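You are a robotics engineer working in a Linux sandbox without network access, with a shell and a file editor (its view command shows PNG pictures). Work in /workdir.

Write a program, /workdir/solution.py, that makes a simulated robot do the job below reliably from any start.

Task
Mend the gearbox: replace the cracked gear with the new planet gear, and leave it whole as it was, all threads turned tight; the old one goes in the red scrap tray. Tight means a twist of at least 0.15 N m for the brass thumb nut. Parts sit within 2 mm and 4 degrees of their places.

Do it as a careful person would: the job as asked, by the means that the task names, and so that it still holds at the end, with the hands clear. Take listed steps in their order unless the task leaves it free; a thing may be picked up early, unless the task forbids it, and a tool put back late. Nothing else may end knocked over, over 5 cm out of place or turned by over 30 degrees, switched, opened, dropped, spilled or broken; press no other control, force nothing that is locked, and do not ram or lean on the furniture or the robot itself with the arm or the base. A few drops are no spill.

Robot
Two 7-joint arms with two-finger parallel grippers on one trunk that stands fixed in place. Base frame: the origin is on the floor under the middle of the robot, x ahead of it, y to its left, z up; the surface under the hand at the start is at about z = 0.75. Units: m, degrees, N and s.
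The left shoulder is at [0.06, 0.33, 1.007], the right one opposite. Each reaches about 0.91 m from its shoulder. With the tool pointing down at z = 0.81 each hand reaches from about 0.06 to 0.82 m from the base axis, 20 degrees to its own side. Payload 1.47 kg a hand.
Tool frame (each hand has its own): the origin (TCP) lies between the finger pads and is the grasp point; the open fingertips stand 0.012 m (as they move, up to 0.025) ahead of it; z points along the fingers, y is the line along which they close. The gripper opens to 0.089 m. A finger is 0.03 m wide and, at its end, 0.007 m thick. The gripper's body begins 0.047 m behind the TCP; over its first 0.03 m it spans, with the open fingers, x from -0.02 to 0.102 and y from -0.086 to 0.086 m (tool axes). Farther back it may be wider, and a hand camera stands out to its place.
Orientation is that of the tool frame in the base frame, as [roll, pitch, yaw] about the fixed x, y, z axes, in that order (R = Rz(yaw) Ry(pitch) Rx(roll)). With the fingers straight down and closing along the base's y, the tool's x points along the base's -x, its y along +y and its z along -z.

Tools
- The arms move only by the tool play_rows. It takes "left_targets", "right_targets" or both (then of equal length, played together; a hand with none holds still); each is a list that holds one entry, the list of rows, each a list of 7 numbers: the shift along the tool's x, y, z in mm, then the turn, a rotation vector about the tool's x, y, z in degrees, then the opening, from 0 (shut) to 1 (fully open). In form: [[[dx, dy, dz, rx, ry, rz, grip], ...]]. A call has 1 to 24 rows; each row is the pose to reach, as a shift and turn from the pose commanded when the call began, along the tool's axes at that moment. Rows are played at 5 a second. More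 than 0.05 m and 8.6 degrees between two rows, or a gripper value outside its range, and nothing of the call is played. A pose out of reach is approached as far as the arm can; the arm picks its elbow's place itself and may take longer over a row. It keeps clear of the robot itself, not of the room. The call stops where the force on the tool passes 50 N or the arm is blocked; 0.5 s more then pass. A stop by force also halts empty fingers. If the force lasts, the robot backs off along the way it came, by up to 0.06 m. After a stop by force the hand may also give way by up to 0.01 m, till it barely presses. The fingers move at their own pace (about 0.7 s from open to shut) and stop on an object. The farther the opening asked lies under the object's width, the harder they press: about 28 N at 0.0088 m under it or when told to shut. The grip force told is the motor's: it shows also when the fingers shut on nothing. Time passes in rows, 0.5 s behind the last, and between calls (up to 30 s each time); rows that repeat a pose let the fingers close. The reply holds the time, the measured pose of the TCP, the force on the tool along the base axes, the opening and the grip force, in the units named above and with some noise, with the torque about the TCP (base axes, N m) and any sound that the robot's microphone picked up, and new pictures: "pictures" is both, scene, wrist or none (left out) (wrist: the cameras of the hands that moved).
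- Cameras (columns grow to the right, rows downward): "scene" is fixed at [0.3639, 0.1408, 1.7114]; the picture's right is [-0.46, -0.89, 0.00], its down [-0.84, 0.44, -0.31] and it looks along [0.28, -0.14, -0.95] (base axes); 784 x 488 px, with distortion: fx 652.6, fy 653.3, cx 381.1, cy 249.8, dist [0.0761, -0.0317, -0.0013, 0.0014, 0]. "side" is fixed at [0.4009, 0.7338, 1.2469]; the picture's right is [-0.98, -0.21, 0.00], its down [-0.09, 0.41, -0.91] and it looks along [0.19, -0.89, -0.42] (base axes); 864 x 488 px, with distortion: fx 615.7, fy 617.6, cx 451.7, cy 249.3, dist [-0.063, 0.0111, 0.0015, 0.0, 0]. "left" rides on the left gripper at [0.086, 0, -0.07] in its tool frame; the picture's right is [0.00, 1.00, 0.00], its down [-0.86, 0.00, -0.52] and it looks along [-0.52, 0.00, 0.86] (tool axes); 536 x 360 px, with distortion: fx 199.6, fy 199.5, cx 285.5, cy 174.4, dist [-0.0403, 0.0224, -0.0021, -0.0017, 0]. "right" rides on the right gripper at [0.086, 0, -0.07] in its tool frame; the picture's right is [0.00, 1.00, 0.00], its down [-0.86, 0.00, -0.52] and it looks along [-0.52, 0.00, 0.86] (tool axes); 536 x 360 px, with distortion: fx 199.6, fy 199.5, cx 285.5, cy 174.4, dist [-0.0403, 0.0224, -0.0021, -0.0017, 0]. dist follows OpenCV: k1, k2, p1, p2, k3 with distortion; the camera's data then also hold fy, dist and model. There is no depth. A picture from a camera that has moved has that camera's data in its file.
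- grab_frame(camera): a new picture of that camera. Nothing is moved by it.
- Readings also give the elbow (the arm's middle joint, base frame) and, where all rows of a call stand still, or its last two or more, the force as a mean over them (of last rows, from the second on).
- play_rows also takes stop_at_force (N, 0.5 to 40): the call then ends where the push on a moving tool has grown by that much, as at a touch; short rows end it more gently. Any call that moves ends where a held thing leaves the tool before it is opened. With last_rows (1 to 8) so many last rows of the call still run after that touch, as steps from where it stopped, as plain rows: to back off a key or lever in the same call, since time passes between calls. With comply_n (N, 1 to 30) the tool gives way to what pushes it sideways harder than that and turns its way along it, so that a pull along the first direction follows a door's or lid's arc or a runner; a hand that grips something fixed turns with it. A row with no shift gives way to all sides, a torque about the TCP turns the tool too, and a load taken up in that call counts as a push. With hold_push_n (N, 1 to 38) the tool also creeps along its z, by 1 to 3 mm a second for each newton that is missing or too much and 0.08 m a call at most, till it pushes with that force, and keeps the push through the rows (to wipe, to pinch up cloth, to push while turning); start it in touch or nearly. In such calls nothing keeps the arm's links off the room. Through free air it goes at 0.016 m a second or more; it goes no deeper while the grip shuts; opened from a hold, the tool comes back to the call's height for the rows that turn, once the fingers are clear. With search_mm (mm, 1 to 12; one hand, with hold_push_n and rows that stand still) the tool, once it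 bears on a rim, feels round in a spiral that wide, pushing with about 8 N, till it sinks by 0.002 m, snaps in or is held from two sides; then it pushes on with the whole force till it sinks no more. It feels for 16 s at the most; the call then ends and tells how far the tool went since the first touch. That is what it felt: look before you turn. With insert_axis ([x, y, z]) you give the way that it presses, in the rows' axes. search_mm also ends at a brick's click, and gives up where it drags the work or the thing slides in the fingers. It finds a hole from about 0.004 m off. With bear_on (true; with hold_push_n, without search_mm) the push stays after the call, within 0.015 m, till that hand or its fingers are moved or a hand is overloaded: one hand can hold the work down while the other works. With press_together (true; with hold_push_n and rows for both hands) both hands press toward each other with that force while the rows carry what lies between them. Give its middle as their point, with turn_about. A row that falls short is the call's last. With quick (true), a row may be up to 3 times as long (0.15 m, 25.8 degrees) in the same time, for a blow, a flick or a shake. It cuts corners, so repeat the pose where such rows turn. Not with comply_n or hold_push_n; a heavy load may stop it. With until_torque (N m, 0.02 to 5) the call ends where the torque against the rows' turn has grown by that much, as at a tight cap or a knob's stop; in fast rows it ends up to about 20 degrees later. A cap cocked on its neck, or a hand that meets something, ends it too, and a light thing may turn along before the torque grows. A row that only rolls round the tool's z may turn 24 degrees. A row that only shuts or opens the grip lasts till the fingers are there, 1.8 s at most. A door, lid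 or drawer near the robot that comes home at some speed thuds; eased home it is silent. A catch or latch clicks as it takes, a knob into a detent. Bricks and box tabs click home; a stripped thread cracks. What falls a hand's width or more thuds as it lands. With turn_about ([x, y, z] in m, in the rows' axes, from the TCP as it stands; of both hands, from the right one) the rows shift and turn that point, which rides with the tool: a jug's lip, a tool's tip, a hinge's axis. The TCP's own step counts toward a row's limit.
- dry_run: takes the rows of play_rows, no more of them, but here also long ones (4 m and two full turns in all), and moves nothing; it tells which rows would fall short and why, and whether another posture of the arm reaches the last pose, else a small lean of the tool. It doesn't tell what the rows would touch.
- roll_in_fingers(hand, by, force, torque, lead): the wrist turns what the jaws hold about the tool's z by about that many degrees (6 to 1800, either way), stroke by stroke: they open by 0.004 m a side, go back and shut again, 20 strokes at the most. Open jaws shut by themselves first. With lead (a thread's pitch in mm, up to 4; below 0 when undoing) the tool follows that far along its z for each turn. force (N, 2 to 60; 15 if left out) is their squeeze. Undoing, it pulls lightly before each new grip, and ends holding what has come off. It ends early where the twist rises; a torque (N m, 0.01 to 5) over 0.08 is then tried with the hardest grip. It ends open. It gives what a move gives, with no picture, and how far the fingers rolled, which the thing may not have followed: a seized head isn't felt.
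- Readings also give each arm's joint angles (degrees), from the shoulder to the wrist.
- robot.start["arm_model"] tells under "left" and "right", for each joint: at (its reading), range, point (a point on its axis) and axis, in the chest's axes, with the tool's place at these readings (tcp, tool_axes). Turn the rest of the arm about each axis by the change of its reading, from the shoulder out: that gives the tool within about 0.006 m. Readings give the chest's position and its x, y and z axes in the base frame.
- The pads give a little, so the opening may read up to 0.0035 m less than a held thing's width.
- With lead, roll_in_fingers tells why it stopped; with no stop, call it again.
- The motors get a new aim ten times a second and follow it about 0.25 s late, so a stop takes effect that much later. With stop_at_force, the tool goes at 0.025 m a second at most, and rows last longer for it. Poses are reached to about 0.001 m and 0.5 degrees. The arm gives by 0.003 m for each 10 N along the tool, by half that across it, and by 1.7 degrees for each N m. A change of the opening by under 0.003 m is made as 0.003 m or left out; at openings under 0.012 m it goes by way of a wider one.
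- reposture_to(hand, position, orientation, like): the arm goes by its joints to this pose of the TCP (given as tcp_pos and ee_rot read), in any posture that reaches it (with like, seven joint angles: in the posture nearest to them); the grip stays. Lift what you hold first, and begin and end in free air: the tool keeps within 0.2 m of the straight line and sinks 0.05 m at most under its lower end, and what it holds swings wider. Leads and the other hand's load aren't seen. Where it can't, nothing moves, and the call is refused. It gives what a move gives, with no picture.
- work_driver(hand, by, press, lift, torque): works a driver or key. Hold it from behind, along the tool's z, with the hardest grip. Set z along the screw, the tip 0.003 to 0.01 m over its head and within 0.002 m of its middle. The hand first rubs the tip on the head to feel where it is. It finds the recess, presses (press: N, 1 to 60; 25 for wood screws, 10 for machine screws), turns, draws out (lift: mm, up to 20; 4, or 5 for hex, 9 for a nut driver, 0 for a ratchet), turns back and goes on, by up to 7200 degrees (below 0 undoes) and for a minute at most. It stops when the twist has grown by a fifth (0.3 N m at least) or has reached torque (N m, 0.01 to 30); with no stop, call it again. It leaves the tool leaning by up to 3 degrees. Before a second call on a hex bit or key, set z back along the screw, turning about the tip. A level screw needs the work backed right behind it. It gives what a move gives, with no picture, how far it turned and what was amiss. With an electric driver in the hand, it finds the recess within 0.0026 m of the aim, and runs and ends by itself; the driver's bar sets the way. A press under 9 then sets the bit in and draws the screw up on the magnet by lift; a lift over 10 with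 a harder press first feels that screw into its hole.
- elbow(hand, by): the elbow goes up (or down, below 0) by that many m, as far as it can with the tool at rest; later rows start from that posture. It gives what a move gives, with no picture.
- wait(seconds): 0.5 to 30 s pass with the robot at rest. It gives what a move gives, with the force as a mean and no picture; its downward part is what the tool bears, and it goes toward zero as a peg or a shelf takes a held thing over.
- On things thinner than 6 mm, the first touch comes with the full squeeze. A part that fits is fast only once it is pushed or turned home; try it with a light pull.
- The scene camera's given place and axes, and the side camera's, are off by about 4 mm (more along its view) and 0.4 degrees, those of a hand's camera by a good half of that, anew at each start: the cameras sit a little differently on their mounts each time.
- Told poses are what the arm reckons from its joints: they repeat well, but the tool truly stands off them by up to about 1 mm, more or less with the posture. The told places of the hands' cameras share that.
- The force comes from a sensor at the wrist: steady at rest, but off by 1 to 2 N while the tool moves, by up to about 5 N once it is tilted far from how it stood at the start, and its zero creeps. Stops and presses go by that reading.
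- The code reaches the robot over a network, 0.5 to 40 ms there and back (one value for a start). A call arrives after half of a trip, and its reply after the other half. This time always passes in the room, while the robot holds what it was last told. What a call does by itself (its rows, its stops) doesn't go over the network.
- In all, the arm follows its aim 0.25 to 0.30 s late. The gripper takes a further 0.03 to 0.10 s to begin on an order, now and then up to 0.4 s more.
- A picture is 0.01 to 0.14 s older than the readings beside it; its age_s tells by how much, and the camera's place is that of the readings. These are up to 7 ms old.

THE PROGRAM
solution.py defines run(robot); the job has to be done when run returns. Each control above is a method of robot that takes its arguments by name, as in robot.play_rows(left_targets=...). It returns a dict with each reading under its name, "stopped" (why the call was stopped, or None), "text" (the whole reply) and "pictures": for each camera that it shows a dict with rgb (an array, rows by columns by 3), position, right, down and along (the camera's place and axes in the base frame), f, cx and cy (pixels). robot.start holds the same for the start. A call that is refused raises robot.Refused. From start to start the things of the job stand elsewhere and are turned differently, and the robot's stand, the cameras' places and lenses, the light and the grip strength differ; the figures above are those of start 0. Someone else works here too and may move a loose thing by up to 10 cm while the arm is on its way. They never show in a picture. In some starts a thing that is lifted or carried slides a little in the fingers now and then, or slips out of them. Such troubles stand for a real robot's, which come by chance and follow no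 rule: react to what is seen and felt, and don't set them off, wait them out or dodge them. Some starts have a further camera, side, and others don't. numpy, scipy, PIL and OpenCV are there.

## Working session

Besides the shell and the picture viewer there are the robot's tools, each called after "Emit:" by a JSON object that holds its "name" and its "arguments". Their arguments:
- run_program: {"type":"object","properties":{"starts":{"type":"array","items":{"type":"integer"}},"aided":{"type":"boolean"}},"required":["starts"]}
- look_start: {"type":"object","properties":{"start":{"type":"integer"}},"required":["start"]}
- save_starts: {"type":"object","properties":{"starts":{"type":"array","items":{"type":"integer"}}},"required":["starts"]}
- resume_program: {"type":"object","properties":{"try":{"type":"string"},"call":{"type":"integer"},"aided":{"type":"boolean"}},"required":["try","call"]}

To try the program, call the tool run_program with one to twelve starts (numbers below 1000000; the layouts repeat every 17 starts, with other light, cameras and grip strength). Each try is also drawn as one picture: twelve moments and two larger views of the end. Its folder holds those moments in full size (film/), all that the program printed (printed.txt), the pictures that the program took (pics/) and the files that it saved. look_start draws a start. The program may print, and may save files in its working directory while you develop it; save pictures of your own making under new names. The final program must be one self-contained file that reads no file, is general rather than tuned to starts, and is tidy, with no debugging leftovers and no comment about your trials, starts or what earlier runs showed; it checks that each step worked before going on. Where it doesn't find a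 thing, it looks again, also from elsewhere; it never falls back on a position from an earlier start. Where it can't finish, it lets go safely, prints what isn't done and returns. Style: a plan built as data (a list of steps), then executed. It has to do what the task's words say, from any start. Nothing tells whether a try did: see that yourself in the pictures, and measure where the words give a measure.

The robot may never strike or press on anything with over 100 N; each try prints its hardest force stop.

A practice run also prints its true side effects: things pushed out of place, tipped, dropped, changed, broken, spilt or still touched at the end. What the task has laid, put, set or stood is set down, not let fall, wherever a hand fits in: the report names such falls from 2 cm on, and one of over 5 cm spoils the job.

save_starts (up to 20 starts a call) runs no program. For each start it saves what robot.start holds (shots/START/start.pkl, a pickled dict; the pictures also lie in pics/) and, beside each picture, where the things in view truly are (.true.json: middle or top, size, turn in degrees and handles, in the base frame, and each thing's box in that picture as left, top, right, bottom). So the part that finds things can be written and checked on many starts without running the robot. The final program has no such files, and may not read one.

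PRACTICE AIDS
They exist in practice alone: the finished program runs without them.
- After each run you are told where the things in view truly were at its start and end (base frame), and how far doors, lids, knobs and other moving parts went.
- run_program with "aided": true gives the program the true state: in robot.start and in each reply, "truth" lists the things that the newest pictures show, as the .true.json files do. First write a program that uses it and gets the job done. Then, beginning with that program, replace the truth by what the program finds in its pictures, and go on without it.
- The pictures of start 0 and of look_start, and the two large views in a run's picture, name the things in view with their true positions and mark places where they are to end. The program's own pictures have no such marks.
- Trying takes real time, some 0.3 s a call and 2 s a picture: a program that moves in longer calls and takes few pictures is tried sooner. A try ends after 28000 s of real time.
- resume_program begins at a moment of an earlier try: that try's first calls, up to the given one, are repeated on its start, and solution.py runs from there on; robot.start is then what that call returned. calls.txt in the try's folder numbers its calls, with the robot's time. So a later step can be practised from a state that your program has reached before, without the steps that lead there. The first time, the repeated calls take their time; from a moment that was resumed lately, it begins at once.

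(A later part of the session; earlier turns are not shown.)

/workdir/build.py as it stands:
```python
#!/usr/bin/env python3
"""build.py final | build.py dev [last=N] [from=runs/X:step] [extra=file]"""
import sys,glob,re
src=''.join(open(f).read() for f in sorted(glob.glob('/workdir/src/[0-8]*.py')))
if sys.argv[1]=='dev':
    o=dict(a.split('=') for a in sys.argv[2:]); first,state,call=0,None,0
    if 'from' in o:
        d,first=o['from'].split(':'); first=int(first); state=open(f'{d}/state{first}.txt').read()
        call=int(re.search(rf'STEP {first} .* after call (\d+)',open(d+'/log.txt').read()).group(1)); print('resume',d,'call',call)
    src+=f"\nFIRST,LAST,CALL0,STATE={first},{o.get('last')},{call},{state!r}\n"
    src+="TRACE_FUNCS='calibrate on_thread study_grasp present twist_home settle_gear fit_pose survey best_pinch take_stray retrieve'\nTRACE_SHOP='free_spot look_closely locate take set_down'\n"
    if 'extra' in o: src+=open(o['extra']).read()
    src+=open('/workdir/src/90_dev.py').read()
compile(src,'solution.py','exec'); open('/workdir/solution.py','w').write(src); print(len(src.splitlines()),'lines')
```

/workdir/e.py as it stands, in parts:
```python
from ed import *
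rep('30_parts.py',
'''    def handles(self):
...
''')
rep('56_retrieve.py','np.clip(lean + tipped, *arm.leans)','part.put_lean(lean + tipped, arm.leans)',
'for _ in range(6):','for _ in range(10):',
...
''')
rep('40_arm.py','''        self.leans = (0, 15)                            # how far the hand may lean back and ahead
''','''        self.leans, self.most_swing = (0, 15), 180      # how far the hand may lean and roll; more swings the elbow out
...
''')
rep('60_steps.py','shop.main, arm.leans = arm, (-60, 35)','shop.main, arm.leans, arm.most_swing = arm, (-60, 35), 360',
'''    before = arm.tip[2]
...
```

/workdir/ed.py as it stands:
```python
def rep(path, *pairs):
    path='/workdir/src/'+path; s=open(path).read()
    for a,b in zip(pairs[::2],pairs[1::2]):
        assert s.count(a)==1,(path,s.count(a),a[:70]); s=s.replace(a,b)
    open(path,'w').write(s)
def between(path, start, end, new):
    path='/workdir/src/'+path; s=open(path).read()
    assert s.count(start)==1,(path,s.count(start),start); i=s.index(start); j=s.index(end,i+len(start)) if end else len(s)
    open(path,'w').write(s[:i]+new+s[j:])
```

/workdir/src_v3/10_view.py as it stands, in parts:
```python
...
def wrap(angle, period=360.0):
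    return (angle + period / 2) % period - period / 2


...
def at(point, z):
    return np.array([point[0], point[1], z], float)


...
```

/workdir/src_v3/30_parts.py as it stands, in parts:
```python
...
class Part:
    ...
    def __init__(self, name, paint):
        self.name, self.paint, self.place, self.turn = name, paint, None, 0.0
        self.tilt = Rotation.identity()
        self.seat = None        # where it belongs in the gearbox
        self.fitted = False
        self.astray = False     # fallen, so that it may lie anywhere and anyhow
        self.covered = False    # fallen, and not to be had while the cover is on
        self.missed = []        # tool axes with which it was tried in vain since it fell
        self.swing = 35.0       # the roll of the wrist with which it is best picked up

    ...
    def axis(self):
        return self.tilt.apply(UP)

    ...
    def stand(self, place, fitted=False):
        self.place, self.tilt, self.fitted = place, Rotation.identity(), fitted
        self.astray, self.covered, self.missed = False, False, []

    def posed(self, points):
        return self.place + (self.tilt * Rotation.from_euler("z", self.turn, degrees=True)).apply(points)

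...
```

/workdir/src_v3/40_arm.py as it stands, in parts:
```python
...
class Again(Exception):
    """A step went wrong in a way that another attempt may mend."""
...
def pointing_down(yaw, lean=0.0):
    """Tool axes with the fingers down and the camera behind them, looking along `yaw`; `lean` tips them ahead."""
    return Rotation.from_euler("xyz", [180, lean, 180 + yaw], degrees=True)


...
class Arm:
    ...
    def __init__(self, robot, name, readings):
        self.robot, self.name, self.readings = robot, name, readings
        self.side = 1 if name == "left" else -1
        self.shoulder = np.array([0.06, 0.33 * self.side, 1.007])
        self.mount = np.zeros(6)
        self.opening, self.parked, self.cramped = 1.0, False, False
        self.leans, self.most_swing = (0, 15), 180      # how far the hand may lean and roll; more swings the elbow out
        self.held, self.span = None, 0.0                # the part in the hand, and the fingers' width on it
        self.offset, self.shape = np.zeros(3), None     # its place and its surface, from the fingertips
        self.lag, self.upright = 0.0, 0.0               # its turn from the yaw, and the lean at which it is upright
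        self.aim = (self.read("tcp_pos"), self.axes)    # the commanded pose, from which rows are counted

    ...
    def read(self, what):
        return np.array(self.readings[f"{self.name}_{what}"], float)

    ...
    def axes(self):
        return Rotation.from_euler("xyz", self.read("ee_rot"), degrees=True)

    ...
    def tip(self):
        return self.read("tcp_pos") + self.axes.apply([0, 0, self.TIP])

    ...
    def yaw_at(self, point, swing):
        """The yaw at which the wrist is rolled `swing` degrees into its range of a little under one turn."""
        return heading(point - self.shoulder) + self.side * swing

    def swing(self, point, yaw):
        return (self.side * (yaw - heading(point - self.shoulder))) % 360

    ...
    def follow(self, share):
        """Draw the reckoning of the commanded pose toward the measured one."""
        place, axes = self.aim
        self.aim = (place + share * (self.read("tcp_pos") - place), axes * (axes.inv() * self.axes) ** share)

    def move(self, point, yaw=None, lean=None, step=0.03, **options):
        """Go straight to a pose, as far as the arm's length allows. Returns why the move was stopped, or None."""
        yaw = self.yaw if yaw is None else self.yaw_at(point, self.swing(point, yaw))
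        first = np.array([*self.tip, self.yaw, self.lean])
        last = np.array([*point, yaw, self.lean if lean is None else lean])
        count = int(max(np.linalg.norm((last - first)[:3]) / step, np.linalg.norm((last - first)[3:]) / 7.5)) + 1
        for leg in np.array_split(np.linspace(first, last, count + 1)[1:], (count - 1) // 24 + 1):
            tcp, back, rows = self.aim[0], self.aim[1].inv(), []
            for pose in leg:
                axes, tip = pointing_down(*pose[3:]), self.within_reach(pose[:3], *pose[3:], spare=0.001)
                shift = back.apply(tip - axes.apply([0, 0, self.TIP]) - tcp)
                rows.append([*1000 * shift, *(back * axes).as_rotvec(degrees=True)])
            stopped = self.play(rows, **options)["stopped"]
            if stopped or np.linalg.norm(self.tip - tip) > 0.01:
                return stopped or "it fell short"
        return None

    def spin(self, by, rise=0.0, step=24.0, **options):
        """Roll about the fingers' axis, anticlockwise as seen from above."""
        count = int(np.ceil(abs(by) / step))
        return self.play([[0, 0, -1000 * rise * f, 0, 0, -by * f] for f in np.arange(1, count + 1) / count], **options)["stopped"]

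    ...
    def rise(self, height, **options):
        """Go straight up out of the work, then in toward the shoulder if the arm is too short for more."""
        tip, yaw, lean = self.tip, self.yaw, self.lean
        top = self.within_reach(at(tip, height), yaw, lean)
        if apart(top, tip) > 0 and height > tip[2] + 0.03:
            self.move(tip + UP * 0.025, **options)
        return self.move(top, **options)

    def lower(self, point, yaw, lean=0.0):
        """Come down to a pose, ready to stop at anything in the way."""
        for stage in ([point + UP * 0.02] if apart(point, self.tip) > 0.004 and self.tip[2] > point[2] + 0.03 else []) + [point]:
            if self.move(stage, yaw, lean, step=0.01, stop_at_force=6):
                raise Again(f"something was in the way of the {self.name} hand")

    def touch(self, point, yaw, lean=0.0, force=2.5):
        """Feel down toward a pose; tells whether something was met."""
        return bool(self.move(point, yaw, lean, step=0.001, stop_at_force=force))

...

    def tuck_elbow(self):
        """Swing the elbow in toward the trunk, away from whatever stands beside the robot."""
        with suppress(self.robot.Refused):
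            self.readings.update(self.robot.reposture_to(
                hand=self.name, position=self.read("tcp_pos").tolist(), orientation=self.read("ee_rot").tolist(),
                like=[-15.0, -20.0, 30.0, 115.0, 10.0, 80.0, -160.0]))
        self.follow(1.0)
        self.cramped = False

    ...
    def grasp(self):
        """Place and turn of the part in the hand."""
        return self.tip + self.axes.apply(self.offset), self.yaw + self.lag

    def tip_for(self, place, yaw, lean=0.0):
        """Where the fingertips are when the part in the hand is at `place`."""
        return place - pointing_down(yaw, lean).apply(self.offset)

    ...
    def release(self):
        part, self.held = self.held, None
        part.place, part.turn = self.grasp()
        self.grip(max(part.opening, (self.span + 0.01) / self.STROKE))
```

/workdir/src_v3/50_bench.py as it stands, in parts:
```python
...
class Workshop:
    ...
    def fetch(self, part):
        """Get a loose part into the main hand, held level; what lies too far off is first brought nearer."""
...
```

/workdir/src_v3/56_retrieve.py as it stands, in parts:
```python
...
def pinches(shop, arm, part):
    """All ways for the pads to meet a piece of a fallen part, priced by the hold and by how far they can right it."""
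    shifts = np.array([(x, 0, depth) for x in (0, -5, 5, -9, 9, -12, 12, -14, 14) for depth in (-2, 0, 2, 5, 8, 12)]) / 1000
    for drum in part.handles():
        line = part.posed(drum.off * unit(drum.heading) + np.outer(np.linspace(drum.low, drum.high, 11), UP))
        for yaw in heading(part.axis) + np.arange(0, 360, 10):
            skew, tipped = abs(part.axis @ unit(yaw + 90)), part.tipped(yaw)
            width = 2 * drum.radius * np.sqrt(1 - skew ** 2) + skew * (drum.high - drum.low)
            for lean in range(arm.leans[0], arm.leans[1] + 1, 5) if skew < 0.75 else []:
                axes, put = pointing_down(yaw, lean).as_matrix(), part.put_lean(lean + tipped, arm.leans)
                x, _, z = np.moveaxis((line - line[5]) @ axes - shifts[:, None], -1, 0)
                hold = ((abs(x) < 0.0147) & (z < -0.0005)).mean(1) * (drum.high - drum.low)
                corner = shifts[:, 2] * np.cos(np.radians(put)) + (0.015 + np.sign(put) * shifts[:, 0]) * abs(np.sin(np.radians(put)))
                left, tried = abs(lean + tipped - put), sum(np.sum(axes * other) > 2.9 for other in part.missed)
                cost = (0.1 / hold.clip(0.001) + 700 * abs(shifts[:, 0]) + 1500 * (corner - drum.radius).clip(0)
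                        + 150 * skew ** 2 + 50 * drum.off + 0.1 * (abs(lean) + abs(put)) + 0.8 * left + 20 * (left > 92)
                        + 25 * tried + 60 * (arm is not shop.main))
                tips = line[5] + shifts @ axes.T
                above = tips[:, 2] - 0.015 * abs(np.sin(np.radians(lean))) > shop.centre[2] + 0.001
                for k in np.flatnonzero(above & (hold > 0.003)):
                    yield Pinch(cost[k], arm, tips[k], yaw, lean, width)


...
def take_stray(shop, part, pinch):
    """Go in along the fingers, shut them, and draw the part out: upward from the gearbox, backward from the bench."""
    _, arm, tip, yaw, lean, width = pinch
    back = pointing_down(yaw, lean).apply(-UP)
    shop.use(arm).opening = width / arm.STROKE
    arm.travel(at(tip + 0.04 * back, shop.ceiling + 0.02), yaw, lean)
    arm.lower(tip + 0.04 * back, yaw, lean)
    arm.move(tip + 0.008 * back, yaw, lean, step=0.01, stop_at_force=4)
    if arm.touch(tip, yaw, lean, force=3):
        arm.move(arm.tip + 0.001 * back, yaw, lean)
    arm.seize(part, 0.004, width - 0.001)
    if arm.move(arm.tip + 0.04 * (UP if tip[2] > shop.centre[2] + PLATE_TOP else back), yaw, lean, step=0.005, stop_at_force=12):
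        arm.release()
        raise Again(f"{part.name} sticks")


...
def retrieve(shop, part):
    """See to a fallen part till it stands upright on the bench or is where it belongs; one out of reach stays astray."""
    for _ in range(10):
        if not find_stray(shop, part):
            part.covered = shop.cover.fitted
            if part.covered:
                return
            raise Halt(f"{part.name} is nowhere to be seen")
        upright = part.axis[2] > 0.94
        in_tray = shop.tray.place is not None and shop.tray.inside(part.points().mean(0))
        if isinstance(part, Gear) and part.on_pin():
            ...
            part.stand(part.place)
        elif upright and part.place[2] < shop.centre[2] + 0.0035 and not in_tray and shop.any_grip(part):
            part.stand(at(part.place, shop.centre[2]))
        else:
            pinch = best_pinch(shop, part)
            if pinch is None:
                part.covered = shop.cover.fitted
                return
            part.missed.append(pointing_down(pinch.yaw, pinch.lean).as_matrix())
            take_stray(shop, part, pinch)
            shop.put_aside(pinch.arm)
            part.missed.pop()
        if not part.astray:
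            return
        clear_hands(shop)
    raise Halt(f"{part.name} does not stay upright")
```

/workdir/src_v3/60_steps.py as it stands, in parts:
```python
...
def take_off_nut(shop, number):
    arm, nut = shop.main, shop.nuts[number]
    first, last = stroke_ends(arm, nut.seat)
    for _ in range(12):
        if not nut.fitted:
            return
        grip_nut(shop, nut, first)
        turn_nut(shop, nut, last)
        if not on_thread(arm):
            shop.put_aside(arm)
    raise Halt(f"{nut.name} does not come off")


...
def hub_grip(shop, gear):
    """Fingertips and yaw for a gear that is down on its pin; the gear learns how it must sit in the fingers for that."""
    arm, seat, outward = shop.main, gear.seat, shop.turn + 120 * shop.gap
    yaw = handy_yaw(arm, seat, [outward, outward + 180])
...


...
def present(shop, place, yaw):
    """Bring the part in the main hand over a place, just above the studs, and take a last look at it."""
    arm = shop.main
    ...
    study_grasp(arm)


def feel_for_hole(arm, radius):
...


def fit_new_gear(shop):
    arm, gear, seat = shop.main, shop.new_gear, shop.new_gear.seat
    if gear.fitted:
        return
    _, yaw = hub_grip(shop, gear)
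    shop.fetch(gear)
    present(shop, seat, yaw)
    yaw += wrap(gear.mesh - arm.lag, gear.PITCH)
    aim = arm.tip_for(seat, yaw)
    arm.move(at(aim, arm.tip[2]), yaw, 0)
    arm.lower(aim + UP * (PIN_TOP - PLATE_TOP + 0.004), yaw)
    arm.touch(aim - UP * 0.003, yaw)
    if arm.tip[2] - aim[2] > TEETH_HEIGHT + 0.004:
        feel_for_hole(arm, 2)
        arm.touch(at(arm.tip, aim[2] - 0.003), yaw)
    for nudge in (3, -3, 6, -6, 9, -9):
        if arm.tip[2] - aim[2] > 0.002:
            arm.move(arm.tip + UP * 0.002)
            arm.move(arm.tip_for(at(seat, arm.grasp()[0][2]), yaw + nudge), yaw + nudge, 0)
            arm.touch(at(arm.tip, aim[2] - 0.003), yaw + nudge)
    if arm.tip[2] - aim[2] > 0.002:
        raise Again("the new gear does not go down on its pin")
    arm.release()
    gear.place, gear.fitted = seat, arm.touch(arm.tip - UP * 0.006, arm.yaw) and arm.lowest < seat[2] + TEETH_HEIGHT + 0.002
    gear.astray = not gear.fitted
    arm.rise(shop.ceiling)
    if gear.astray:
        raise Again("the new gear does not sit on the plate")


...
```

```bash
cd /workdir; python3 - <<'E'
from ed import *
rep('56_retrieve.py',
"""                left, tried = abs(lean + tipped - put), sum(np.sum(axes * other) > 2.9 for other in part.missed)
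                cost = (0.1 / hold.clip(0.001) + 700 * abs(shifts[:, 0]) + 1500 * (corner - drum.radius).clip(0)
                        + 150 * skew ** 2 + 50 * drum.off + 0.1 * (abs(lean) + abs(put)) + 0.8 * left + 20 * (left > 92)
                        + 25 * tried + 60 * (arm is not shop.main))
""",
"""                drop, left = (corner - drum.radius).clip(0) + (corner - part.radius).clip(0), abs(lean + tipped - put)
                cost = (0.1 / hold.clip(0.001) + 700 * abs(shifts[:, 0]) + 1500 * drop + 150 * skew ** 2 + 50 * drum.off
                        + 0.1 * (abs(lean) + abs(put)) + 0.8 * left + 20 * (left > 106)
                        + 12 * part.tried(yaw, lean) + 60 * (arm is not shop.main))
""",
"""            part.missed.append(pointing_down(pinch.yaw, pinch.lean).as_matrix())
""","""            part.pinched.append((pinch.yaw, pinch.lean, part.axis[2]))
""",
"""            part.missed.pop()
""","",
"for _ in range(10):","for _ in range(12):")
rep('30_parts.py',
"        self.missed = []        # tool axes with which it was tried in vain since it fell\n",
"        self.pinched = []       # since it fell: yaw and lean of each pinch, and how upright it then lay\n",
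"self.astray, self.covered, self.missed = False, False, []","self.astray, self.covered, self.pinched = False, False, []",
"""    def posed(self, points):""",
'''    def tried(self, yaw, lean):
        """How many pinches with that lean have left it lying as it does; those with that yaw count twice."""
        return sum(1 + (abs(wrap(yaw - old_yaw)) < 18) for old_yaw, old_lean, upright in self.pinched
                   if abs(lean - old_lean) < 12 and abs(upright - self.axis[2]) < 0.3)

    def posed(self, points):''')
between('60_steps.py',"def fit_new_gear(shop):","    arm.release()\n    gear.place",
'''def mesh_gear(arm, seat, yaw):
    """Push the gear in the hand down its pin, turning it a little either way while it rests on the teeth of the others.

    Once among the teeth it is not lifted again, for the loose ring gear would come along.
    """
    for nudge in (0, 3, -3, 6, -6, 9, -9):
        height = arm.grasp()[0][2] - seat[2]
        if height < 0.002:
            return
        if nudge:
            height += 0.0015 * (height > TEETH_HEIGHT - 0.0015)
            arm.move(arm.tip_for(seat + UP * height, yaw + nudge), yaw + nudge, 0)
        arm.touch(arm.tip - UP * (height + 0.003), yaw + nudge, force=7)
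    if arm.grasp()[0][2] - seat[2] > 0.002:
        raise Again("the new gear does not go down on its pin")


def fit_new_gear(shop):
    arm, gear, seat = shop.main, shop.new_gear, shop.new_gear.seat
    if gear.fitted:
        return
    _, yaw = hub_grip(shop, gear)
    shop.fetch(gear)
    present(shop, seat, yaw)
    yaw += wrap(gear.mesh - arm.lag, gear.PITCH)
    aim = arm.tip_for(seat, yaw)
    arm.move(at(aim, arm.tip[2]), yaw, 0)
    arm.lower(aim + UP * (PIN_TOP - PLATE_TOP + 0.004), yaw)
    arm.touch(aim - UP * 0.003, yaw)
    if arm.tip[2] - aim[2] > TEETH_HEIGHT + 0.004:
        feel_for_hole(arm, 2)
    mesh_gear(arm, seat, yaw)
''')
rep('40_arm.py',
"""        for leg in np.array_split(np.linspace(first, last, count + 1)[1:], (count - 1) // 24 + 1):
""",
"""        askew = abs(wrap(self.read("ee_rot")[0] - 180)) > 0.9
        poses = np.linspace(first, last, count + 1)[0 if askew else 1:]
        for leg in np.array_split(poses, (len(poses) - 1) // 24 + 1):
""",
"""            if stopped or np.linalg.norm(self.tip - tip) > 0.01:
""","""            if stopped or np.linalg.norm(self.tip - tip) > 0.01 or (axes.inv() * self.axes).magnitude() > np.radians(6):
""")
between('40_arm.py',"    def tuck_elbow(self):","    # the part in the hand\n",
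'''    def reposture(self, point, yaw):
        """Go by the joints to a pose in free air, with the elbow in toward the trunk and away from what stands beside the robot."""
        with suppress(self.robot.Refused):
            self.readings.update(self.robot.reposture_to(
                hand=self.name, position=(point + UP * self.TIP).tolist(), orientation=[180.0, 0.0, float(wrap(180 + yaw))],
                like=[-15.0, -20.0, 30.0, 115.0, 10.0, 80.0, -160.0]))
        self.follow(1.0)
        self.cramped = False

    def tuck_elbow(self):
        self.reposture(self.tip, self.yaw)

    def park(self):
        """Stand by, high up in front of the shoulder."""
        if self.parked:
            return
        spot = self.shoulder + [0.32, -0.04 * self.side, 0.11]
        if abs(self.lean) > 17 and not self.held:
            self.move(self.tip, lean=0)
        if self.tip[2] < BENCH_Z + 0.2:
            self.rise(BENCH_Z + 0.22)
        barred = abs(self.lean) > 2 and self.move(self.tip, lean=0)
        if not barred and self.swing(self.tip, self.yaw) > 90:
            self.spin(self.yaw_at(self.tip, 45) - self.yaw)
        if barred or self.move(spot, self.yaw_at(spot, 35), 0):
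            self.reposture(spot, self.yaw_at(spot, 35))
        self.parked = True

''')
E
grep -n "cramped" src/*.py; sed -n 1,30p src/10_view.py
```

```text
src/40_arm.py:42:        self.opening, self.parked, self.cramped = 1.0, False, False
src/40_arm.py:117:        self.cramped |= short or abs(self.lean) > 17 or abs(self.read("joint angles")[0]) > 58
src/40_arm.py:216:        self.cramped = False
src/70_plan.py:40:        if arm.cramped:
# ---------------------------------------------------------------- pictures

def unit(degrees):
    """The level unit vector at that heading."""
    a = np.radians(degrees)
    return np.array([np.cos(a), np.sin(a), 0.0])


def spokes(count):
    """Level unit vectors at even steps round the circle."""
    angles = np.arange(count) * 2 * np.pi / count
    return np.stack([np.cos(angles), np.sin(angles), np.zeros(count)], -1)


def heading(v):
    return float(np.degrees(np.arctan2(v[1], v[0])))


def wrap(angle, period=360.0):
    return (angle + period / 2) % period - period / 2


def apart(a, b):
    """Distance between two points as seen from above."""
    return float(np.hypot(a[0] - b[0], a[1] - b[1]))


def at(point, z):
    return np.array([point[0], point[1], z], float)
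```

```bash
cd /workdir; python3 - <<'E'
from ed import *
rep('40_arm.py',"        if abs(self.lean) > 17 and not self.held:\n","        if abs(self.lean) > 17 and not self.held and self.tip[2] > BENCH_Z + NUT_TOP + 0.01:\n")
E
./build.py dev; cat x_drop.py; cat ev.py | head -40
```

```text
1939 lines
# ---- dev only: lets go of a carried part on purpose, to practise the recovery
_rng = np.random.default_rng(0)
_DROP = {'at': None}
_play = Arm.play
def _play_inject(self, rows, **options):
    if self.held and not self.held.fitted and _DROP['at'] is not None and np.any(np.array(rows) != 0) and 'hold_push_n' not in options:
        cost = len(rows) * (2 if 'stop_at_force' in options and np.linalg.norm(rows[0][:3]) > 6 else 1) + 2
        if _DROP['at'] < cost:
            k = min(int(_DROP['at'] * (len(rows) + 2) / cost), len(rows)); _DROP['at'] = None
            rows = (list(rows) + [rows[-1]] * 3)[:min(k + 2, 24)]; g = (self.span + 0.005) / self.STROKE
            r = self.robot.play_rows(**{f"{self.name}_targets": [[[*map(float, row), 0.0 if i < k else g] for i, row in enumerate(rows)]]})
            _LOG.write(f'INJECTED drop of {self.held.name} at {_r(self.tip)} row {k}\n')
            self.readings.update(r); self.follow(1.0); self.opening = 0.0
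            return _play(self, [[0, 0, -25, 0, 0, 0]] if self.tip[2] < .86 else [np.zeros(6)]) and _play(self, [np.zeros(6)])
        _DROP['at'] -= cost
    return _play(self, rows, **options)
Arm.play = _play_inject
_SEED = 4
_CHANCE = dict(take_off_nut=(0.15, 9), take_off_cover=(0.2, 10), scrap_cracked_gear=(0.8, 18), fit_new_gear=(0.8, 20), fit_cover=(0.6, 16), screw_on_nut=(0.4, 18))
_done = set()
def _wrap(name, p, span):
    f = globals()[name]
    def g(shop, *a):
        if (name, a) not in _done:
            _done.add((name, a)); r = np.random.default_rng([_SEED, int(shop.centre[0] * 200), int(abs(shop.centre[1]) * 200), int(abs(shop.tray.place[1]) * 100), len(name), *a])
            _DROP['at'] = r.uniform(0, span) if r.uniform() < p else None
        try: return f(shop, *a)
        finally: _DROP['at'] = None
    g.__name__ = name; globals()['dev_' + name] = g
for _k, _v in _CHANCE.items(): _wrap(_k, *_v)
#!/usr/bin/env python3
"""ev.py RUN [from_line to_line]: the events of a run"""
import sys,re,glob
for d in sorted(glob.glob(f'runs/{sys.argv[1]}' + ('' if 'start' in sys.argv[1] else '_start*')),key=lambda d:int(d.split('start')[1])):
    L=open(d+'/log.txt').read().split('\n'); print('==',d); tr=''; step=''; fit=''
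    for i,l in enumerate(L):
        if l.startswith('      truth'): tr=l
        elif l.startswith('STEP'): step=l.split()[1]
        elif l.startswith('  fit_pose'):
            fit=re.sub(r' +',' ',l.split(' = ')[-1])
            nxt=next(x for x in L[i+1:] if not x.startswith(('    #','      truth')))
            if not nxt.startswith(('  fit_pose','  survey')):
                import numpy as np
                m=re.search(r'\[([^\]]*)\],axis',fit); p=np.array(m.group(1).split(),float)
                ts=[(t,np.array(eval(t[t.index('['):t.index(']')+1]))) for t in tr[12:].split('; ')]
                print('  fit',fit[:-7],'| true',min(ts,key=lambda t:np.linalg.norm(t[1]-p-[0,0,6]))[0])
        elif l.startswith(('INJ','PRINT','  best_pinch','Traceback')) or ('!!' in l and 'slipped' not in l):
            if 'slipped' in l and L[i-1].startswith(('INJ','  ')) and any(x.startswith('INJ') for x in L[i-6:i]): continue
            print(f' {i+1}[{step}]',re.sub(r' +',' ',l)[:150])
        elif 'leant' in l or 'blocked' in l or 'out of reach' in l or 'short' in l: print(f' {i+1}[{step}]',l.split()[0],l.split('||')[-1][:130])
```

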